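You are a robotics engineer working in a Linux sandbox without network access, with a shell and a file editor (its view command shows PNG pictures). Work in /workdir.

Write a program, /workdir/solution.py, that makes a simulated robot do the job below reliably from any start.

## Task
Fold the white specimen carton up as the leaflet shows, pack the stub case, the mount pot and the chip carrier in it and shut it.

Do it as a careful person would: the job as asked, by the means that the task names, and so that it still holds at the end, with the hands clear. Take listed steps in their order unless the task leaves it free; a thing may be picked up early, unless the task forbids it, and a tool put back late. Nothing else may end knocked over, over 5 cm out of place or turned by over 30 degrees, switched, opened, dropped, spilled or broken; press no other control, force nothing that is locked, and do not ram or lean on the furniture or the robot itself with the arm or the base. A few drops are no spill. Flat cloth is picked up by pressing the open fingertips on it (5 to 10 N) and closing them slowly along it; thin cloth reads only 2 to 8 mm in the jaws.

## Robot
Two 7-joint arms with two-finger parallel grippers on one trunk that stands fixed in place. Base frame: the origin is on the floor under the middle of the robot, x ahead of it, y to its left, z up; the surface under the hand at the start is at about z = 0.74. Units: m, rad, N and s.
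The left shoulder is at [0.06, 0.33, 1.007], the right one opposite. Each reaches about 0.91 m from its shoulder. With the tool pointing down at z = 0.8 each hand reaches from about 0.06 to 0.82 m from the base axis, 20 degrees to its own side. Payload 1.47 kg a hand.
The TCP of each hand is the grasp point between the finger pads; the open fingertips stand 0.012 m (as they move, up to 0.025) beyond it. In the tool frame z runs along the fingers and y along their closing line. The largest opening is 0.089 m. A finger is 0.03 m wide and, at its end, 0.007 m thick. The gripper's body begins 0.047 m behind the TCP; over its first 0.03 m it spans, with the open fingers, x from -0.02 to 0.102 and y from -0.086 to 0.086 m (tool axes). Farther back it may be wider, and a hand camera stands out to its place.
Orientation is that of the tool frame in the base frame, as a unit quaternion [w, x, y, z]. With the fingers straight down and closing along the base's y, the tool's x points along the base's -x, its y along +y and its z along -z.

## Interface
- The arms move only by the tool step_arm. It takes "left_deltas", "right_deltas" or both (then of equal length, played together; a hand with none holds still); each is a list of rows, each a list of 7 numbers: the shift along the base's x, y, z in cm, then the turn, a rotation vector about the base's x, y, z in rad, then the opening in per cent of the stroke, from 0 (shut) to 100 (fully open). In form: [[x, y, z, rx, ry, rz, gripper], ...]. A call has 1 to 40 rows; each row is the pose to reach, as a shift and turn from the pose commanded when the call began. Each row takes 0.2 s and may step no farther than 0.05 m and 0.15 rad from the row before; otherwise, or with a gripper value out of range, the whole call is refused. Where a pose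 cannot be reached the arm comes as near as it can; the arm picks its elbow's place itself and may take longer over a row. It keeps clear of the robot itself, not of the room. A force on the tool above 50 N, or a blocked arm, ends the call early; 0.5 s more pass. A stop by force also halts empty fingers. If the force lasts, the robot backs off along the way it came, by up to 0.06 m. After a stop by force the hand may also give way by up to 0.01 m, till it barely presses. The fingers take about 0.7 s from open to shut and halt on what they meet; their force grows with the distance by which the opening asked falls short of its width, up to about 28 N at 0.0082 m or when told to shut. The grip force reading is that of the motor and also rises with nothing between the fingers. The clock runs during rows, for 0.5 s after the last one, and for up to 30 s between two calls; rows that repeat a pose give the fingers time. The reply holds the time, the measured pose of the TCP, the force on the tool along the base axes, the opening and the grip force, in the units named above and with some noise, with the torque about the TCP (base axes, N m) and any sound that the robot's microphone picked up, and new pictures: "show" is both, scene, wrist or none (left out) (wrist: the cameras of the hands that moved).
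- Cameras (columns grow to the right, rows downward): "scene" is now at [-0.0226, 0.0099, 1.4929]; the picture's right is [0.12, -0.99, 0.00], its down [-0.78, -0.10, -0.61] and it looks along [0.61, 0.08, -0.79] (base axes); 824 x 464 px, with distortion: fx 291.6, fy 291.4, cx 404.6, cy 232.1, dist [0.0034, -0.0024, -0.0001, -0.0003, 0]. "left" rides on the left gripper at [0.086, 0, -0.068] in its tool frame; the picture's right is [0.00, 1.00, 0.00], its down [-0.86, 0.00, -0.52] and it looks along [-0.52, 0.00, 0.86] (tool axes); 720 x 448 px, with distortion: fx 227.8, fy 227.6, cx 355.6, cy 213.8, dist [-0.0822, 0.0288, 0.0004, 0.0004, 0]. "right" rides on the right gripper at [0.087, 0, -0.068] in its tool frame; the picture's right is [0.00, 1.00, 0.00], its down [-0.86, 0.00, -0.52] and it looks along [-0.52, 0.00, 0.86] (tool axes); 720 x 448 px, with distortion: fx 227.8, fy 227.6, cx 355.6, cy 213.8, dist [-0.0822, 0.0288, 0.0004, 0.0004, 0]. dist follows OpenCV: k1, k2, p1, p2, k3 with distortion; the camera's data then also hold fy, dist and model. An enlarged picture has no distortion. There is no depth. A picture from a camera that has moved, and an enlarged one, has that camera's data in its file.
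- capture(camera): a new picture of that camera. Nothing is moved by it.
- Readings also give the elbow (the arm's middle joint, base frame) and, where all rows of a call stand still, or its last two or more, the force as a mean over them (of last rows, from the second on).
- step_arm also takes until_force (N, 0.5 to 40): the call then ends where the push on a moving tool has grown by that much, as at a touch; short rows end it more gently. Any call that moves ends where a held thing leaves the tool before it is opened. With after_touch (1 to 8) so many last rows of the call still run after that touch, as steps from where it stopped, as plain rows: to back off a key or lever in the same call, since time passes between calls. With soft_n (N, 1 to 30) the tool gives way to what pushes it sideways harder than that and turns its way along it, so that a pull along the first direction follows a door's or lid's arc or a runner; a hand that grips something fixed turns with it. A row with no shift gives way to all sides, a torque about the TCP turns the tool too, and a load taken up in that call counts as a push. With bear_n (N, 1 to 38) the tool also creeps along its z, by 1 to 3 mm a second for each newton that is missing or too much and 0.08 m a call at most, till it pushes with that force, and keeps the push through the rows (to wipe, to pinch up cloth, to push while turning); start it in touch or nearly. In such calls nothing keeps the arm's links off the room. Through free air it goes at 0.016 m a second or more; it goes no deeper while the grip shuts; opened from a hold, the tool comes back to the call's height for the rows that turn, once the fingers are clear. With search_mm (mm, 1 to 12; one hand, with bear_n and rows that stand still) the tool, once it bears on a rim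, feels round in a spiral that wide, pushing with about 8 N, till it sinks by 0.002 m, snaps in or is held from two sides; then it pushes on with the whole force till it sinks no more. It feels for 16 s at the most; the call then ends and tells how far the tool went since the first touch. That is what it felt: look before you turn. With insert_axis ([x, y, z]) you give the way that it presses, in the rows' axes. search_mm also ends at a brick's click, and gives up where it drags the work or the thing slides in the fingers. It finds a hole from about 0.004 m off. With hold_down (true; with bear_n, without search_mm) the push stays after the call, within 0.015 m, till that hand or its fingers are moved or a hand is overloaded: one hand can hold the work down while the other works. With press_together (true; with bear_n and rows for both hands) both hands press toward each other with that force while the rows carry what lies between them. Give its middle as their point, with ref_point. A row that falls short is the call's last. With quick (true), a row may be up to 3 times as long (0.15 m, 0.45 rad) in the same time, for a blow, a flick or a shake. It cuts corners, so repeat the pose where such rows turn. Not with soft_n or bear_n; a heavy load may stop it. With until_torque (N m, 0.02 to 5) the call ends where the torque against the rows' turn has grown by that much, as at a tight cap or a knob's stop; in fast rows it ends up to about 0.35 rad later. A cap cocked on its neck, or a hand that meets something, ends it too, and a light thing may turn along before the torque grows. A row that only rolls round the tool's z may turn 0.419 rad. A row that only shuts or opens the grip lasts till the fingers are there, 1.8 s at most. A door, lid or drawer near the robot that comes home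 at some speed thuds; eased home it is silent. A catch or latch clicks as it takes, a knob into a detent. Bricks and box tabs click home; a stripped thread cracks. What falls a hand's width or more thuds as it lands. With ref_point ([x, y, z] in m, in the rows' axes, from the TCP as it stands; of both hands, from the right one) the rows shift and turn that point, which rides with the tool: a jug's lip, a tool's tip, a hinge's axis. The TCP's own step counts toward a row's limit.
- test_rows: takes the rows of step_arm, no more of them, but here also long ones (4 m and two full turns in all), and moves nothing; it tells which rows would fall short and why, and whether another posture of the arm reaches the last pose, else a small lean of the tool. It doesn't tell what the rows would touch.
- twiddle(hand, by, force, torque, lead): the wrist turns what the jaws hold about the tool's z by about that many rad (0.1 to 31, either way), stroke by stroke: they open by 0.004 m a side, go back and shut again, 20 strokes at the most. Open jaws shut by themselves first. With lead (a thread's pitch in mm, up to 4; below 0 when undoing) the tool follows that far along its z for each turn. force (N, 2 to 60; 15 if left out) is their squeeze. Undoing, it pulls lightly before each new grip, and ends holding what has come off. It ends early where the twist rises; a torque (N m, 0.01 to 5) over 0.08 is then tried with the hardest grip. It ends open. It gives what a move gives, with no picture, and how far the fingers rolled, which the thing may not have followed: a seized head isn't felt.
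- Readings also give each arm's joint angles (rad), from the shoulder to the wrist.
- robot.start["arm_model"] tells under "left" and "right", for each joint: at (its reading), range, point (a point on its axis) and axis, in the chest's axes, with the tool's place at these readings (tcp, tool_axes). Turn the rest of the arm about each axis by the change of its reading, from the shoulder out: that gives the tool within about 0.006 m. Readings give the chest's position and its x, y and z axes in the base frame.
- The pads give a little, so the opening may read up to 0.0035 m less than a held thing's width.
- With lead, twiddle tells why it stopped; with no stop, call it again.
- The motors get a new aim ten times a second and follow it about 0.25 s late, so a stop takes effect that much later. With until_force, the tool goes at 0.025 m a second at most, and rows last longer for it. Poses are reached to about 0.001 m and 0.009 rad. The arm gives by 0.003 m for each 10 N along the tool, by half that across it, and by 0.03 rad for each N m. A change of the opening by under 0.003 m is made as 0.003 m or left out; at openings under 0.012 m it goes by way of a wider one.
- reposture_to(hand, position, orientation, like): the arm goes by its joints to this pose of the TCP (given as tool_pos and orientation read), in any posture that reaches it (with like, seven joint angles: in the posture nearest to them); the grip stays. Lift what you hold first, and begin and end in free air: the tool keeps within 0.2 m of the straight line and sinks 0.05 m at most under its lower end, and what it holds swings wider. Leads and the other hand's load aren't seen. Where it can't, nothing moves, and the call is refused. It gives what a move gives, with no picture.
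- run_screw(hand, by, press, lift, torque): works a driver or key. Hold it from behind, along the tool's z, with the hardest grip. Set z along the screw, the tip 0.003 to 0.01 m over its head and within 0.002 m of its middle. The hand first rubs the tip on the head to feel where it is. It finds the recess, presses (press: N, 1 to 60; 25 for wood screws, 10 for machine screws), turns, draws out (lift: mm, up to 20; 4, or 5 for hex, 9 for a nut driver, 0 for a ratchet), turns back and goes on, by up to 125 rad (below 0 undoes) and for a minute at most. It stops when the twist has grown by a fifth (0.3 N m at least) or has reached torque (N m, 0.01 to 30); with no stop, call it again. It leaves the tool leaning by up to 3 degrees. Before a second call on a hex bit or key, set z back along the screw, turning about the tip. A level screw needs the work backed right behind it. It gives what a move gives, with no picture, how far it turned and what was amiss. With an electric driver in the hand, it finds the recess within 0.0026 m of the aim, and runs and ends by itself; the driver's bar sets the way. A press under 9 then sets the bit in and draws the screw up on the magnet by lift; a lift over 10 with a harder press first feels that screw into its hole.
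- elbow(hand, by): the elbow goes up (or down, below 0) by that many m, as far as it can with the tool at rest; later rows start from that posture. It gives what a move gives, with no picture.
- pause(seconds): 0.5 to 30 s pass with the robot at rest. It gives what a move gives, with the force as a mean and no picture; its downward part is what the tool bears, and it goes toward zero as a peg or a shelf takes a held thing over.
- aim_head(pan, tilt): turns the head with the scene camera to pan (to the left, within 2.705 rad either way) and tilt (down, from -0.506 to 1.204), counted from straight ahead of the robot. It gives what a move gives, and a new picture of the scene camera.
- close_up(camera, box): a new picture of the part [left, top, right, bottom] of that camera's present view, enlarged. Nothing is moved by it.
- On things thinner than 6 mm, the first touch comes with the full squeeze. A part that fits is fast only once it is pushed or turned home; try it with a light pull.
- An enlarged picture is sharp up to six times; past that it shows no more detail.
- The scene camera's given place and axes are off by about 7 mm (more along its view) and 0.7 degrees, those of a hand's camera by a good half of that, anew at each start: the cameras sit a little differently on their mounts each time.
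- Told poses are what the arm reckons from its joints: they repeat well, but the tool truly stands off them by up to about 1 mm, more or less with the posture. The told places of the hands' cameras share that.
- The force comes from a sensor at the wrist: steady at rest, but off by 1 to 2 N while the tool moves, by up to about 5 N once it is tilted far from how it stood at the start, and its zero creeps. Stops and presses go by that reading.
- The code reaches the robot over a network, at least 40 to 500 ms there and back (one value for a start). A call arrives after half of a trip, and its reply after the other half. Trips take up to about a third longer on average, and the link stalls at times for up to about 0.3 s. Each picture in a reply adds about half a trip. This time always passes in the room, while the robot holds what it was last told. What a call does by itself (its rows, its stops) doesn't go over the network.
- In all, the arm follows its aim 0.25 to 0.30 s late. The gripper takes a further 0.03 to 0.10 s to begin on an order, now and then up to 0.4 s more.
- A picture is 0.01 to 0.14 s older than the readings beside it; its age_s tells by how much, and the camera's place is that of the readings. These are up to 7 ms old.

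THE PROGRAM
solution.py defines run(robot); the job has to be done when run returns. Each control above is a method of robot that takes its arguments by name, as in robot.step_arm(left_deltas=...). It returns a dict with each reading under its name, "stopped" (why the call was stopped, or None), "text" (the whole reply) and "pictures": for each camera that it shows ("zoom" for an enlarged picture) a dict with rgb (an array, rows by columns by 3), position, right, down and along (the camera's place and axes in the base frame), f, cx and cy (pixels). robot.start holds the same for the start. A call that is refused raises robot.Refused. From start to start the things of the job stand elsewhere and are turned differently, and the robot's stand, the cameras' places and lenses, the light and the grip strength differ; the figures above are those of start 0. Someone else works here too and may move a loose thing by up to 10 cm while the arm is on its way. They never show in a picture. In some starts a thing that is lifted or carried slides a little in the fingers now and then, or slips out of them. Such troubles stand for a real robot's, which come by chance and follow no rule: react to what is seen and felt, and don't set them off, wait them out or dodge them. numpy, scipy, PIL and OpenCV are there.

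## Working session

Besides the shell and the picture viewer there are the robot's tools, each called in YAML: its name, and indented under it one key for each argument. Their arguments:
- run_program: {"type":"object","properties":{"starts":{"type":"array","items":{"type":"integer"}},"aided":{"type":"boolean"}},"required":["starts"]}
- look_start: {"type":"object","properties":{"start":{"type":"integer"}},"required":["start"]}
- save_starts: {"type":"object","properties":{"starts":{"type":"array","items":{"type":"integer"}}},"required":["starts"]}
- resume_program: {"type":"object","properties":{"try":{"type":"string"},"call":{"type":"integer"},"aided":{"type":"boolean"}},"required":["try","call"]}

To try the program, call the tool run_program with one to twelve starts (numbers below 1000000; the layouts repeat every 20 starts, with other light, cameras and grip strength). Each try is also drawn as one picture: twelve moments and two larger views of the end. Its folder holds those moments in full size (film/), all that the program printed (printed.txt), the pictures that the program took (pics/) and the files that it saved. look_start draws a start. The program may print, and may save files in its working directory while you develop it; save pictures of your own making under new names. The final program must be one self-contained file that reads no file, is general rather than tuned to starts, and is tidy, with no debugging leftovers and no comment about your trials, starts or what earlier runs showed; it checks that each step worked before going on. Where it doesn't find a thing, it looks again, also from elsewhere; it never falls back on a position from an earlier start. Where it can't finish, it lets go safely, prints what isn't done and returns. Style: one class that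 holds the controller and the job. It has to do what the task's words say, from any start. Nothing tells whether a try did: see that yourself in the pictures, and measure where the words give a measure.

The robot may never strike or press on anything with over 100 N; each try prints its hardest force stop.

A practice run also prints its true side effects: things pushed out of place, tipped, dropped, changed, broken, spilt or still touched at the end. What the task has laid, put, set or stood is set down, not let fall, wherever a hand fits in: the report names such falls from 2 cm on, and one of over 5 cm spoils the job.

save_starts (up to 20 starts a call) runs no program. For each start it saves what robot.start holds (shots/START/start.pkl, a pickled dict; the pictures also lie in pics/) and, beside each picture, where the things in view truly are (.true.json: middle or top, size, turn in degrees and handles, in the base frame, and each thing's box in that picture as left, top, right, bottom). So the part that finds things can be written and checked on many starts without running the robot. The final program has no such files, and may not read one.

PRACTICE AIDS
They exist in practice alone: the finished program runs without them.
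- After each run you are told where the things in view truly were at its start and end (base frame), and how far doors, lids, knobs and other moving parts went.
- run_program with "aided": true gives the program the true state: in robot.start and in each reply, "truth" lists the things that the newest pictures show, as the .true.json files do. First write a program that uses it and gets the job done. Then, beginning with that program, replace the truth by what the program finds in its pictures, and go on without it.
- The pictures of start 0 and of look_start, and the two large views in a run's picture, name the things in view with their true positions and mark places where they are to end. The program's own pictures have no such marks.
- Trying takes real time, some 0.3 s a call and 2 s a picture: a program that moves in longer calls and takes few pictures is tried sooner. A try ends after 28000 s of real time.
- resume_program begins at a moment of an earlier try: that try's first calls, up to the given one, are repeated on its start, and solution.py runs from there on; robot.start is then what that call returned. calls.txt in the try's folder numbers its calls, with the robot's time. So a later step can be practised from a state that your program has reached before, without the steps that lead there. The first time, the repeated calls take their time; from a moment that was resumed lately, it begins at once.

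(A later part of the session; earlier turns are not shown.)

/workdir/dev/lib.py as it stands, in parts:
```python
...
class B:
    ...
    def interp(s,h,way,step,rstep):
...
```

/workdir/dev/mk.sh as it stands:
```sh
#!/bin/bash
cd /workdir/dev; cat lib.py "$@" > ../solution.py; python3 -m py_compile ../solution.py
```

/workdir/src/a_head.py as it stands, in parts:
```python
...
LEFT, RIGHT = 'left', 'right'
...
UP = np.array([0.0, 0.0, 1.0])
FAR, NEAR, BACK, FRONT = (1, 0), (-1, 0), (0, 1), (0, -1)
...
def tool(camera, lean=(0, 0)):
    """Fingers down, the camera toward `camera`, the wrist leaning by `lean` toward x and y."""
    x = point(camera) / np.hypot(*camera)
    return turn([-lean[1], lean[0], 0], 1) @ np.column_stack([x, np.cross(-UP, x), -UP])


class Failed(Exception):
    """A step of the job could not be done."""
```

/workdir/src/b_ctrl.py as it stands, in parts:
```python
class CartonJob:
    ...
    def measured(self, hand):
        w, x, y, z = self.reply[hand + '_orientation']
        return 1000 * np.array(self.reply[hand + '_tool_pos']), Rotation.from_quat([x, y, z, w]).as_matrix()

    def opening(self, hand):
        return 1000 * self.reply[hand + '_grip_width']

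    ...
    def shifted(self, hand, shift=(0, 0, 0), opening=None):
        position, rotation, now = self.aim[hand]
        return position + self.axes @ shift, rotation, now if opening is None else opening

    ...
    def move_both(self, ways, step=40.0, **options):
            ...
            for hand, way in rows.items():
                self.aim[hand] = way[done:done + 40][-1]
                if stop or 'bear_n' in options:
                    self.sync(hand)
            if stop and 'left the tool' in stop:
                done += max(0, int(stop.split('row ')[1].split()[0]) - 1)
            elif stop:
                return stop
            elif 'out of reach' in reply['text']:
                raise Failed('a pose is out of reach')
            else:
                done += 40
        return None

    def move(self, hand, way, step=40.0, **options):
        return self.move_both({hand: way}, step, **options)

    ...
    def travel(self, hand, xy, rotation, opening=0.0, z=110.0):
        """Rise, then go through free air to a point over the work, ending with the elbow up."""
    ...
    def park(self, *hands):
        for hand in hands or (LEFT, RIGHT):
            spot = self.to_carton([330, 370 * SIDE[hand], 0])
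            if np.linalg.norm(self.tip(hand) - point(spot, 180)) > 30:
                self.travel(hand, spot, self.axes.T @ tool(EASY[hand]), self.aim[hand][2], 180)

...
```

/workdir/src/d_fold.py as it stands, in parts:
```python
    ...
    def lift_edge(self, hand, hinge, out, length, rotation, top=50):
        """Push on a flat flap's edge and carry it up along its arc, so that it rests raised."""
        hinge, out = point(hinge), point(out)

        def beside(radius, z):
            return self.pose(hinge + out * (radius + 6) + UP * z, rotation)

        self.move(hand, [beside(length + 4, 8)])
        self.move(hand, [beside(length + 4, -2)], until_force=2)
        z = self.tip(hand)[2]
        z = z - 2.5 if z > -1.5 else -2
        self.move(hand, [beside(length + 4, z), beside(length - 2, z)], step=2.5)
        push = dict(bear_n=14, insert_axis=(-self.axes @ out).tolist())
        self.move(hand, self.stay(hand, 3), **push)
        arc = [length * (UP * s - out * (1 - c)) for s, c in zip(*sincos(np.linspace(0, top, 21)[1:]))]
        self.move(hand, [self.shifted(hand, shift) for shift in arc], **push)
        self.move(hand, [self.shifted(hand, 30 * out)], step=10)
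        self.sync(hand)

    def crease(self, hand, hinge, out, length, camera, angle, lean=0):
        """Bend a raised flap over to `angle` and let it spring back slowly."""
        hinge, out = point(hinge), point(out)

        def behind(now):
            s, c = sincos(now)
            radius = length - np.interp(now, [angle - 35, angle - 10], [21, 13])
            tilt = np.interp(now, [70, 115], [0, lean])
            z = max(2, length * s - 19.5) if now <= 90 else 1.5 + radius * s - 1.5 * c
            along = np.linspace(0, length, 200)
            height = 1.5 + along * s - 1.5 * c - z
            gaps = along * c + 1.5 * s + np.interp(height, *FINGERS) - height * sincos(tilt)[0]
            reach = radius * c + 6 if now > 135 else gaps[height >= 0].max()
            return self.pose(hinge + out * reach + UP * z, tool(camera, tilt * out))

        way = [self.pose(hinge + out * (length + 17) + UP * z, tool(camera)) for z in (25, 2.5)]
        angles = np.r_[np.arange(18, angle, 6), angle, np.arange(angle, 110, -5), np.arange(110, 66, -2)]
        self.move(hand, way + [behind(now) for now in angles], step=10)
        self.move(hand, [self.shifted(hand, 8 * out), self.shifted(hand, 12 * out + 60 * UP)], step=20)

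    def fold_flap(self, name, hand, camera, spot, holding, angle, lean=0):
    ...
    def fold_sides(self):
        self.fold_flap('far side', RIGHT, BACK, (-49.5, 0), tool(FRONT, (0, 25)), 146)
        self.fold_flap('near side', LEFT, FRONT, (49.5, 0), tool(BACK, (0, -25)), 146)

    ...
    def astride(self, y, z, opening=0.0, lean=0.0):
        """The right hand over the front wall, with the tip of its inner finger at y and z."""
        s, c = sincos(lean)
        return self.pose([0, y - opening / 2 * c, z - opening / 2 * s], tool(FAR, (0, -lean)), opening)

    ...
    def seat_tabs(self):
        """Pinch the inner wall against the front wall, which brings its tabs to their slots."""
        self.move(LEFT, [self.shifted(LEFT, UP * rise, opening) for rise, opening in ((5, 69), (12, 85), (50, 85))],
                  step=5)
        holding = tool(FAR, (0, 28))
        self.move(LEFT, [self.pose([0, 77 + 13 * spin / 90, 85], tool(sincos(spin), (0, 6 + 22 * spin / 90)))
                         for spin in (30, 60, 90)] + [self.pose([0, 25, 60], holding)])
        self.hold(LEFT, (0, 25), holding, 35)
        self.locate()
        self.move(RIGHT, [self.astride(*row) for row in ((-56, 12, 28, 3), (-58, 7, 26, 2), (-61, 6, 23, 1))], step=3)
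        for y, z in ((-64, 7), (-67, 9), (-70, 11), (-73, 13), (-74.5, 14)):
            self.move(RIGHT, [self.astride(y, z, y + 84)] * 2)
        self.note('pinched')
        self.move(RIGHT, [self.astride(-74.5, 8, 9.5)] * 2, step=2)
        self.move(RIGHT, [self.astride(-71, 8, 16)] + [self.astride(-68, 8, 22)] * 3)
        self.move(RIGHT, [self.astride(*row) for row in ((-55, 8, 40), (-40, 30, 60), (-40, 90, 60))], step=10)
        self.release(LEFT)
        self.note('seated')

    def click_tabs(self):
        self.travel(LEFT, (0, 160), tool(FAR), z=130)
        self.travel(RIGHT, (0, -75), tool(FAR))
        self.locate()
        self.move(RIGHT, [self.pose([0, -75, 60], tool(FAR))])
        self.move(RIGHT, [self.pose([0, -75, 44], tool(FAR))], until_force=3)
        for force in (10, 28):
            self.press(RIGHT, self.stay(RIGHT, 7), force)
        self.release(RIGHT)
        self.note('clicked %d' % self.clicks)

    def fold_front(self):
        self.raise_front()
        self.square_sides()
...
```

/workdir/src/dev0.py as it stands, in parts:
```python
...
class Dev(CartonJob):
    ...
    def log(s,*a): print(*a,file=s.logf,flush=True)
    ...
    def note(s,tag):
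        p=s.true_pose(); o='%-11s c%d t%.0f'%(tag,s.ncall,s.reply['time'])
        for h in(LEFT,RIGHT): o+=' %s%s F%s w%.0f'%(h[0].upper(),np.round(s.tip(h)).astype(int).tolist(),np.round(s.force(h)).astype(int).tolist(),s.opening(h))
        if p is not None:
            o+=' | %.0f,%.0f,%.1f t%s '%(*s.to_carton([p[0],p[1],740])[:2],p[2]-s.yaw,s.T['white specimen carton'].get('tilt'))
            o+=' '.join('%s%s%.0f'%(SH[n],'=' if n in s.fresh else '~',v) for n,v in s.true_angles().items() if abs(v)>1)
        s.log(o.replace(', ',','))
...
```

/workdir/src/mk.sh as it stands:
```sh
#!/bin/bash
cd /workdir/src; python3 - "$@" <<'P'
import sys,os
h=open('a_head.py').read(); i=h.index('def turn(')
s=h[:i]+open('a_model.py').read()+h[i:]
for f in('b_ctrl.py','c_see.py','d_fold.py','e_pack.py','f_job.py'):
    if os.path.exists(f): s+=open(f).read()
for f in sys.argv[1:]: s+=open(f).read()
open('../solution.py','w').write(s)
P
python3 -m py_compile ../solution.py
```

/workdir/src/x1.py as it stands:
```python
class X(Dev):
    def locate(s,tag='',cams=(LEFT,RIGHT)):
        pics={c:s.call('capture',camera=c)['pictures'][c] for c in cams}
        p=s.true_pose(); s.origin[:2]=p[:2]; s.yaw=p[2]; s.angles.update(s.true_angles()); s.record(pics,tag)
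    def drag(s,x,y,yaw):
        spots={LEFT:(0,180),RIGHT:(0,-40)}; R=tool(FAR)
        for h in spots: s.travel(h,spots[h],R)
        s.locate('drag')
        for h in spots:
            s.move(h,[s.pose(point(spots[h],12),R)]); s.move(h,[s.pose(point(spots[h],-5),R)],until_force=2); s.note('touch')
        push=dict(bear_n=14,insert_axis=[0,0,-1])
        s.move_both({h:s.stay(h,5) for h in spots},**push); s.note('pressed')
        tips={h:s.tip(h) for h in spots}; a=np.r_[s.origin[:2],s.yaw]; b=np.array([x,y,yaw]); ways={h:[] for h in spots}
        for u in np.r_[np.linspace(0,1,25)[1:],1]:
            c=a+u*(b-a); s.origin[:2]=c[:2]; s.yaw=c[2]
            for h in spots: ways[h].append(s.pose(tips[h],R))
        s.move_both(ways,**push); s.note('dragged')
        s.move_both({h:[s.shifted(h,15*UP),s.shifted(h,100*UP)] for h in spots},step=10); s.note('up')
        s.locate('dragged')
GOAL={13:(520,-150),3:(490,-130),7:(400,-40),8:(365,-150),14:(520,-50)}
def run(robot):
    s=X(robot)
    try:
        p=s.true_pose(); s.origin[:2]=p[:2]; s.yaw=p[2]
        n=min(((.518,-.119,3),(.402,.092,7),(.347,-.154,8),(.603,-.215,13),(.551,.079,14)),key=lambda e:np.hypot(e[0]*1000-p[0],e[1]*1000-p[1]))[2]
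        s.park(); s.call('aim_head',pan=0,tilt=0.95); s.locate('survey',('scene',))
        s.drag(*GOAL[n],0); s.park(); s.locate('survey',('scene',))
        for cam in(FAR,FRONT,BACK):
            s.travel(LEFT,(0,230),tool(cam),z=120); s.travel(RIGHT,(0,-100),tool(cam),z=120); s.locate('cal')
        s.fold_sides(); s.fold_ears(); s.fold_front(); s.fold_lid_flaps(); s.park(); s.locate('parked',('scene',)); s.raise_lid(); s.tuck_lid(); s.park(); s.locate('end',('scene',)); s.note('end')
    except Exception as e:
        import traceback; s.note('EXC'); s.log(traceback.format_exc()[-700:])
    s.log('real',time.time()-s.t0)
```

```bash
cd /workdir; ls runs/043_start7 | head -50 | tr '\n' ' '; cat runs/043_start3/log.txt; echo; cat runs/043_start7/log.txt
```

```text
calls.txt film film.png log.txt pics printed.txt rec001.pkl rec002.pkl rec003.pkl rec004.pkl rec005.pkl rec006.pkl rec007.pkl rec008.pkl rec009.pkl rec010.pkl rec011.pkl rec012.pkl rec013.pkl rec014.pkl rec015.pkl rec016.pkl rec017.pkl rec018.pkl rec019.pkl rec020.pkl rec021.pkl rec022.pkl rec023.pkl rec024.pkl rec025.pkl rec026.pkl rec027.pkl rec028.pkl rec029.pkl rec030.pkl rec031.pkl rec032.pkl solution.py touch       c12 t18 L[0,180,3] F[0,0,1] w0 R[-1,-40,110] F[0,0,0] w0 | 0,-1,-0.0 t0 
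touch       c14 t21 L[0,180,3] F[0,0,1] w0 R[-1,-40,2] F[0,0,1] w0 | 0,-1,0.0 t0 
pressed     c15 t22 L[0,180,3] F[-2,6,13] w0 R[-1,-40,2] F[-6,1,14] w0 | 1,-1,0.1 t0 
dragged     c16 t28 L[-1,177,3] F[-7,1,13] w0 R[8,-39,2] F[6,-1,14] w0 | 21,4,17.7 t0 
up          c17 t31 L[0,180,96] F[0,0,0] w0 R[-1,-41,91] F[0,0,0] w0 | 18,4,17.1 t0 
far side    c57 t105 L[-51,4,56] F[0,1,0] w0 R[126,0,86] F[0,0,0] w0 | -1,0,-0.1 t0 fs=69 ffe=-1 fbe=-1
  ! left hand out of reach, approached as far as the arm can: row 25 (row 25: the arm would meet the other arm; short by 0.003 m and 0.0 rad)
EXC         c77 t139 L[-71,-1,29] F[-4,0,0] w0 R[49,-1,8] F[4,1,29] w0 | -0,0,0.0 t0 ns=126 fs=69 ffe=-1 fbe=-1
~~~~^^^^^^^^^^^^^^^^^^^^^^^^^^^^^^^^^^^^^^^^^^^^^^^^^^^^^^^^^^^^^^^^
  File "solution.py", line 325, in fold_flap
    self.crease(hand, hinge, out, length, camera, angle, lean)
    ~~~~~~~~~~~^^^^^^^^^^^^^^^^^^^^^^^^^^^^^^^^^^^^^^^^^^^^^^^
  File "solution.py", line 311, in crease
    self.move(hand, way + [behind(now) for now in angles], step=10)
    ~~~~~~~~~^^^^^^^^^^^^^^^^^^^^^^^^^^^^^^^^^^^^^^^^^^^^^^^^^^^^^^
  File "solution.py", line 190, in move
    return self.move_both({hand: way}, step, **options)
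           ~~~~~~~~~~~~~~^^^^^^^^^^^^^^^^^^^^^^^^^^^^^^
  File "solution.py", line 184, in move_both
    raise Failed('a pose is out of reach')
<run_path>.Failed: a pose is out of reach

real 317.31700897216797

touch       c12 t19 L[0,180,2] F[0,0,2] w0 R[-1,-40,111] F[0,0,0] w0 | 0,-0,0.1 t0 
touch       c14 t22 L[0,180,2] F[0,0,1] w0 R[0,-40,3] F[0,0,1] w0 | 1,-0,0.2 t0 
pressed     c15 t24 L[0,180,2] F[-3,4,15] w0 R[0,-40,3] F[-7,-3,14] w0 | 1,-0,0.2 t0 
dragged     c16 t30 L[0,181,2] F[-3,6,14] w0 R[3,-34,3] F[0,4,13] w0 | 12,20,7.3 t0 
up          c17 t32 L[-1,180,97] F[0,0,0] w0 R[-1,-40,94] F[0,0,0] w0 | 10,17,7.0 t0 
far side    c57 t112 L[-51,2,63] F[0,0,0] w0 R[127,0,86] F[0,0,0] w0 | -0,0,-0.2 t0 fs=70 ffe=-1 fbe=-1
near side   c80 t158 L[-127,1,86] F[0,0,0] w0 R[47,-1,59] F[0,-2,-1] w0 | 0,-0,-0.4 t0 ns=70 fs=69 nfe=-1 ffe=-1 nbe=-1 fbe=-1
ear         c97 t189 L[-1,200,1] F[-2,-1,20] w90 R[82,-96,85] F[0,0,0] w64 | -0,0,0.0 t0 ns~70 fs=67 nfe~-1 ffe=85 nbe=-1 fbe=-1
ear         c105 t205 L[0,200,1] F[-2,-1,20] w90 R[-82,-96,86] F[0,0,0] w64 | 0,-0,-0.0 t0 ns=67 fs~67 nfe=86 ffe~85 nbe=-1 fbe=-1
ear         c124 t239 L[81,95,85] F[0,0,0] w64 R[-1,-160,2] F[-1,0,19] w90 | 1,-0,-0.6 t0 ns=67 fs=66 nfe=86 ffe=85 nbe~-1 fbe=94
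ear         c132 t256 L[-81,96,85] F[0,0,0] w64 R[-1,-159,2] F[-2,0,20] w90 | -1,1,0.3 t0 ns=65 fs~66 nfe=86 ffe=85 nbe=94 fbe=94
front up    c157 t302 L[-3,47,56] F[0,0,0] w0 R[1,-59,63] F[-1,-2,3] w0 | 0,0,0.0 t0 ns=68 fs=69 nfe=114 ffe=113 nbe=94 fbe=94 fw=91 wt=54 iw=7
squared     c161 t325 L[1,76,43] F[0,0,4] w58 R[0,-60,63] F[0,-2,2] w0 | 0,0,0.0 t0 ns=86 fs=88 nfe=92 ffe=91 nbe=94 fbe=95 fw=90 wt=55 iw=7
tilted      c163 t332 L[1,77,42] F[-1,0,2] w58 R[0,-68,36] F[-1,-4,3] w50 | 0,2,0.0 t0 ns=90 fs=90 nfe=89 ffe=89 nbe=96 fbe=96 fw=78 wt=94 iw=12
150         c164 t336 L[1,77,43] F[0,0,3] w58 R[1,-70,17] F[0,0,2] w28 | 1,-0,0.0 t0 ns=90 fs=90 nfe=90 ffe=90 nbe=92 fbe=93 fw=88 wt=90 iw=60
pinched     c178 t359 L[0,26,2] F[1,-1,35] w0 R[-1,-78,12] F[3,5,-7] w12 | -0,-0,0.0 t0 ns=88 fs=88 nfe=90 ffe=90 nbe=92 fbe=93 fw=90 wt=70 iw=107
seated      c182 t368 L[0,27,53] F[0,0,0] w0 R[1,-70,90] F[0,0,0] w60 | -0,-0,0.0 t0 ns=75 fs=75 nfe=86 ffe=85 nbe=92 fbe=93 fw=51 wt=48 iw=57
clicked 0   c194 t384 L[0,160,130] F[0,0,0] w0 R[1,-75,115] F[0,0,-1] w0 | -0,0,-0.0 t0 ns=73 fs=73 nfe=90 ffe=90 nbe=92 fbe=93 fw=51 wt=47 iw=59
far wing    c215 t432 L[119,220,77] F[0,0,0] w0 R[-68,217,57] F[0,-1,-1] w0 | 0,-1,0.5 t0 ns=72 fs=72 nfe=90 ffe~90 nbe=92 fbe=93 fw~51 wt~47 iw=59 nw=2 fwg=86
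near wing   c238 t480 L[55,220,63] F[0,0,0] w0 R[-118,221,78] F[0,0,0] w0 | 1,-0,0.4 t0 ns=72 fs=72 nfe=90 ffe=90 nbe=92 fbe=93 fw~51 wt~47 iw~59 nw=86 fwg=86
flap        c261 t526 L[0,324,76] F[0,0,0] w0 R[-2,140,53] F[0,-1,0] w0 | -1,-1,0.0 t0 ns=72 fs=72 nfe=90 ffe~90 nbe=92 fbe=93 fw~51 wt~47 iw=59 lf=68 nw=86 fwg=86
lid raised  c280 t563 L[0,277,129] F[0,0,0] w36 R[-1,-79,51] F[2,-5,19] w0 | -1,1,0.0 t0 ns=88 fs=88 nfe=98 ffe=98 nbe~92 fbe~93 fw=41 wt=63 iw=62 lid=1 lf=68 nw=86 fwg=86
back up     c283 t575 L[1,85,67] F[1,3,3] w0 R[-1,-79,51] F[1,-7,20] w0 | -1,2,-0.0 t0 ns~88 fs~88 nfe=98 ffe=98 nbe=92 fbe=93 fw=40 wt=63 iw=62 bw=91 lid=12 lf~68 nw=86 fwg=86
lid 70      c284 t580 L[0,17,75] F[1,0,2] w0 R[-1,-79,51] F[0,-7,21] w0 | -1,2,-0.0 t0 ns~88 fs~88 nfe=101 ffe=101 nbe~92 fbe=98 fw=40 wt=63 iw=62 bw=91 lid=68 lf=68 nw=86 fwg=86
rolled      c285 t584 L[0,19,77] F[-1,4,6] w0 R[-1,-76,50] F[0,-10,14] w0 | -0,2,-0.0 t0 ns~88 fs~88 nfe=118 ffe=118 nbe~92 fbe=95 fw=43 wt=62 iw=62 bw=91 lid=66 lf=99 nw=86 fwg=86
lid 84      c286 t586 L[0,15,69] F[-8,12,25] w0 R[-1,-76,50] F[1,-9,13] w0 | -0,2,-0.0 t0 ns~88 fs~88 nfe=124 ffe=123 nbe~92 fbe=100 fw=44 wt=62 iw=63 bw=91 lid=73 lf=107 nw=87 fwg=87
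lid 90      c288 t592 L[2,13,69] F[-9,8,35] w0 R[-6,-162,92] F[0,-1,-1] w0 | 1,0,-0.2 t0 ns=87 fs=87 nfe~124 ffe~123 nbe=108 fbe=110 fw~44 wt=58 iw=68 bw=92 lid=72 lf=104 nw=86 fwg=86
end         c294 t604 L[-42,419,180] F[0,0,0] w0 R[-133,-315,180] F[0,0,0] w0 | 0,0,0.0 t0 ns=72 fs~72 nfe=86 ffe=85 nbe~85 fbe~87 fw=42 wt=50 iw=60 bw~82 lid=42 lf=69 nw=85 fwg=86
real 1562.0137224197388
```

```bash
cd /workdir/src
grep -h "^-7\|^down\|^loose\|^open" ../runs/026_start0/printed.txt | cut -c1-150
python3 - <<'E'
s=open('d_fold.py').read()
s=s.replace("""            radius = length - np.interp(now, [angle - 35, angle - 10], [21, 13])
""","""            radius = length - np.interp(now, [0.75 * angle, 0.88 * angle], [21, 13])
""")
s=s.replace("""        angles = np.r_[np.arange(18, angle, 6), angle, np.arange(angle, 110, -5), np.arange(110, 66, -2)]
        self.move(hand, way + [behind(now) for now in angles], step=10)
        self.move(hand, [self.shifted(hand, 8 * out), self.shifted(hand, 12 * out + 60 * UP)], step=20)
""","""        self.move(hand, way + [behind(now) for now in np.r_[np.arange(18, angle, 6), angle, angle]], step=10)
        self.note(' deep')
        rest = 0.55 * min(angle, 172) - 10
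        self.move(hand, [behind(now) for now in np.r_[np.arange(angle, rest + 20, -6), np.arange(rest + 20, rest - 12, -2)]])
        self.note(' eased')
        self.move(hand, [self.shifted(hand, 8 * out), self.shifted(hand, 12 * out + 60 * UP)], step=20)
""")
s=s.replace("(-49.5, 0), tool(FRONT, (0, 25)), 146)","(-49.5, 0), tool(FRONT, (-12, 25)), 148)")
s=s.replace("(49.5, 0), tool(BACK, (0, -25)), 146)","(49.5, 0), tool(BACK, (0, -25)), 148, 20)")
s=s.replace("""        for y, z in ((-64, 7), (-67, 9), (-70, 11), (-73, 13), (-74.5, 14)):
            self.move(RIGHT, [self.astride(y, z, y + 84)] * 2)
        self.note('pinched')
        self.move(RIGHT, [self.astride(-74.5, 8, 9.5)] * 2, step=2)
        self.move(RIGHT, [self.astride(-71, 8, 16)] + [self.astride(-68, 8, 22)] * 3)
""","""        self.move(RIGHT, [self.astride(y, z, y + 84) for y, z in ((-64, 7), (-67, 9), (-70, 11), (-73, 13))
                          for _ in range(3)])
        self.note('p11')
        for cycle in range(2):
            for z in (13, 16, 20, 12, 5):
                self.move(RIGHT, [self.astride(-78, z)] * 3, step=2)
                self.note('z%d %.1f %.0f' % (z, self.opening(RIGHT), self.reply['right_finger_force']))
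            if self.clicks:
                break
            self.move(RIGHT, [self.astride(-71, 6, 14)] * 2 + [self.astride(-68, 6, 18)] * 3)
            self.note('loose')
        self.move(RIGHT, [self.astride(-71, 8, 16)] + [self.astride(-68, 8, 22)] * 3)
""")
s=s.replace("""        self.note('clicked %d' % self.clicks)
""","""        self.note('clicked %d' % self.clicks)
        if not self.clicks:
            raise Failed('the tabs did not click')
""")
open('d_fold.py','w').write(s)
s=open('b_ctrl.py').read()
s=s.replace("""            elif 'out of reach' in reply['text']:
                raise Failed('a pose is out of reach')
""","""            elif 'out of reach' in reply['text'] and any(
                    np.linalg.norm(self.measured(hand)[0] - self.aim[hand][0]) > 15 for hand in rows):
                raise Failed('a pose is out of reach')
""")
open('b_ctrl.py','w').write(s)
s=open('x1.py').read()
s=s.replace("spots={LEFT:(0,180),RIGHT:(0,-40)}","spots={LEFT:(0,240),RIGHT:(0,-160)}").replace("bear_n=14","bear_n=18")
s=s.replace("GOAL={13:(520,-150),3:(490,-130),7:(400,-40),8:(365,-150),14:(520,-50)}","GOAL={13:(520,-150),3:(490,-130),7:(400,-40),8:(365,-150),14:(520,-50),1:(420,-40)}")
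s=s.replace("(.551,.079,14))","(.551,.079,14),(.428,.057,1))")
s=s.replace("s.drag(*GOAL[n],0); s.park(); s.locate('survey',('scene',))","s.drag(*GOAL[n],0)\n        if abs(s.yaw)>4: s.drag(*GOAL[n],0)")
s=s.replace("s.travel(LEFT,(0,230),tool(cam),z=120); s.travel(RIGHT,(0,-100),tool(cam),z=120); s.locate('cal')","s.travel(LEFT,(0,230),tool(cam),z=120); s.travel(RIGHT,(0,-100),tool(cam),z=120); s.locate('cal',(LEFT,RIGHT,'scene') if cam==FAR else (LEFT,RIGHT))")
open('x1.py','w').write(s)
E
./mk.sh dev0.py x1.py
```

```text
-70 r t303.2 tip [ -0.9 -74.5   7.4] F [ 4.   5.5 -5. ] w 0.016 6.1| [-0. -0.  1.] -1.0 0 fw=89.1 wt=73.6 iw=97.8 ls=88.3 rs=88.3 lfe=89.5 rfe=89.5
-73 r t304.5 tip [ -1.8 -76.2   9.5] F [ 2.   5.  -5.2] w 0.0125 4.3| [-0. -0.  1.] -1.0 0 fw=89.6 wt=69.9 iw=106.1 ls=88.2 rs=88.2 lfe=89.8 rfe=89.8
down r t309.4 tip [ -0.3 -78.1   9. ] F [-0.8  2.9  2.1] w 0.0101 1.2| [-0. -0.  1.] -1.0 0 fw=89.8 wt=75.4 iw=104.9 ls=88.6 rs=88.6 lfe=89.6 rfe=89.6
loose r t311.5 tip [  0.1 -79.1   7.5] F [ 0.  -0.2  0.1] w 0.0218 0.1| [-0. -0.  1.] -1.0 0 fw=89.6 wt=76.5 iw=102.4 ls=88.6 rs=88.6 lfe=89.6 rfe=89.
open r t314.3 tip [ -0.1 -70.4  84.6] F [-0.2 -0.2 -0.1] w 0.0597 0.0| [-0. -0.  1.] -1.0 0 fw=89.6 wt=76.5 iw=102.4 ls=88.6 rs=88.6 lfe=89.6 rfe=89.6
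```

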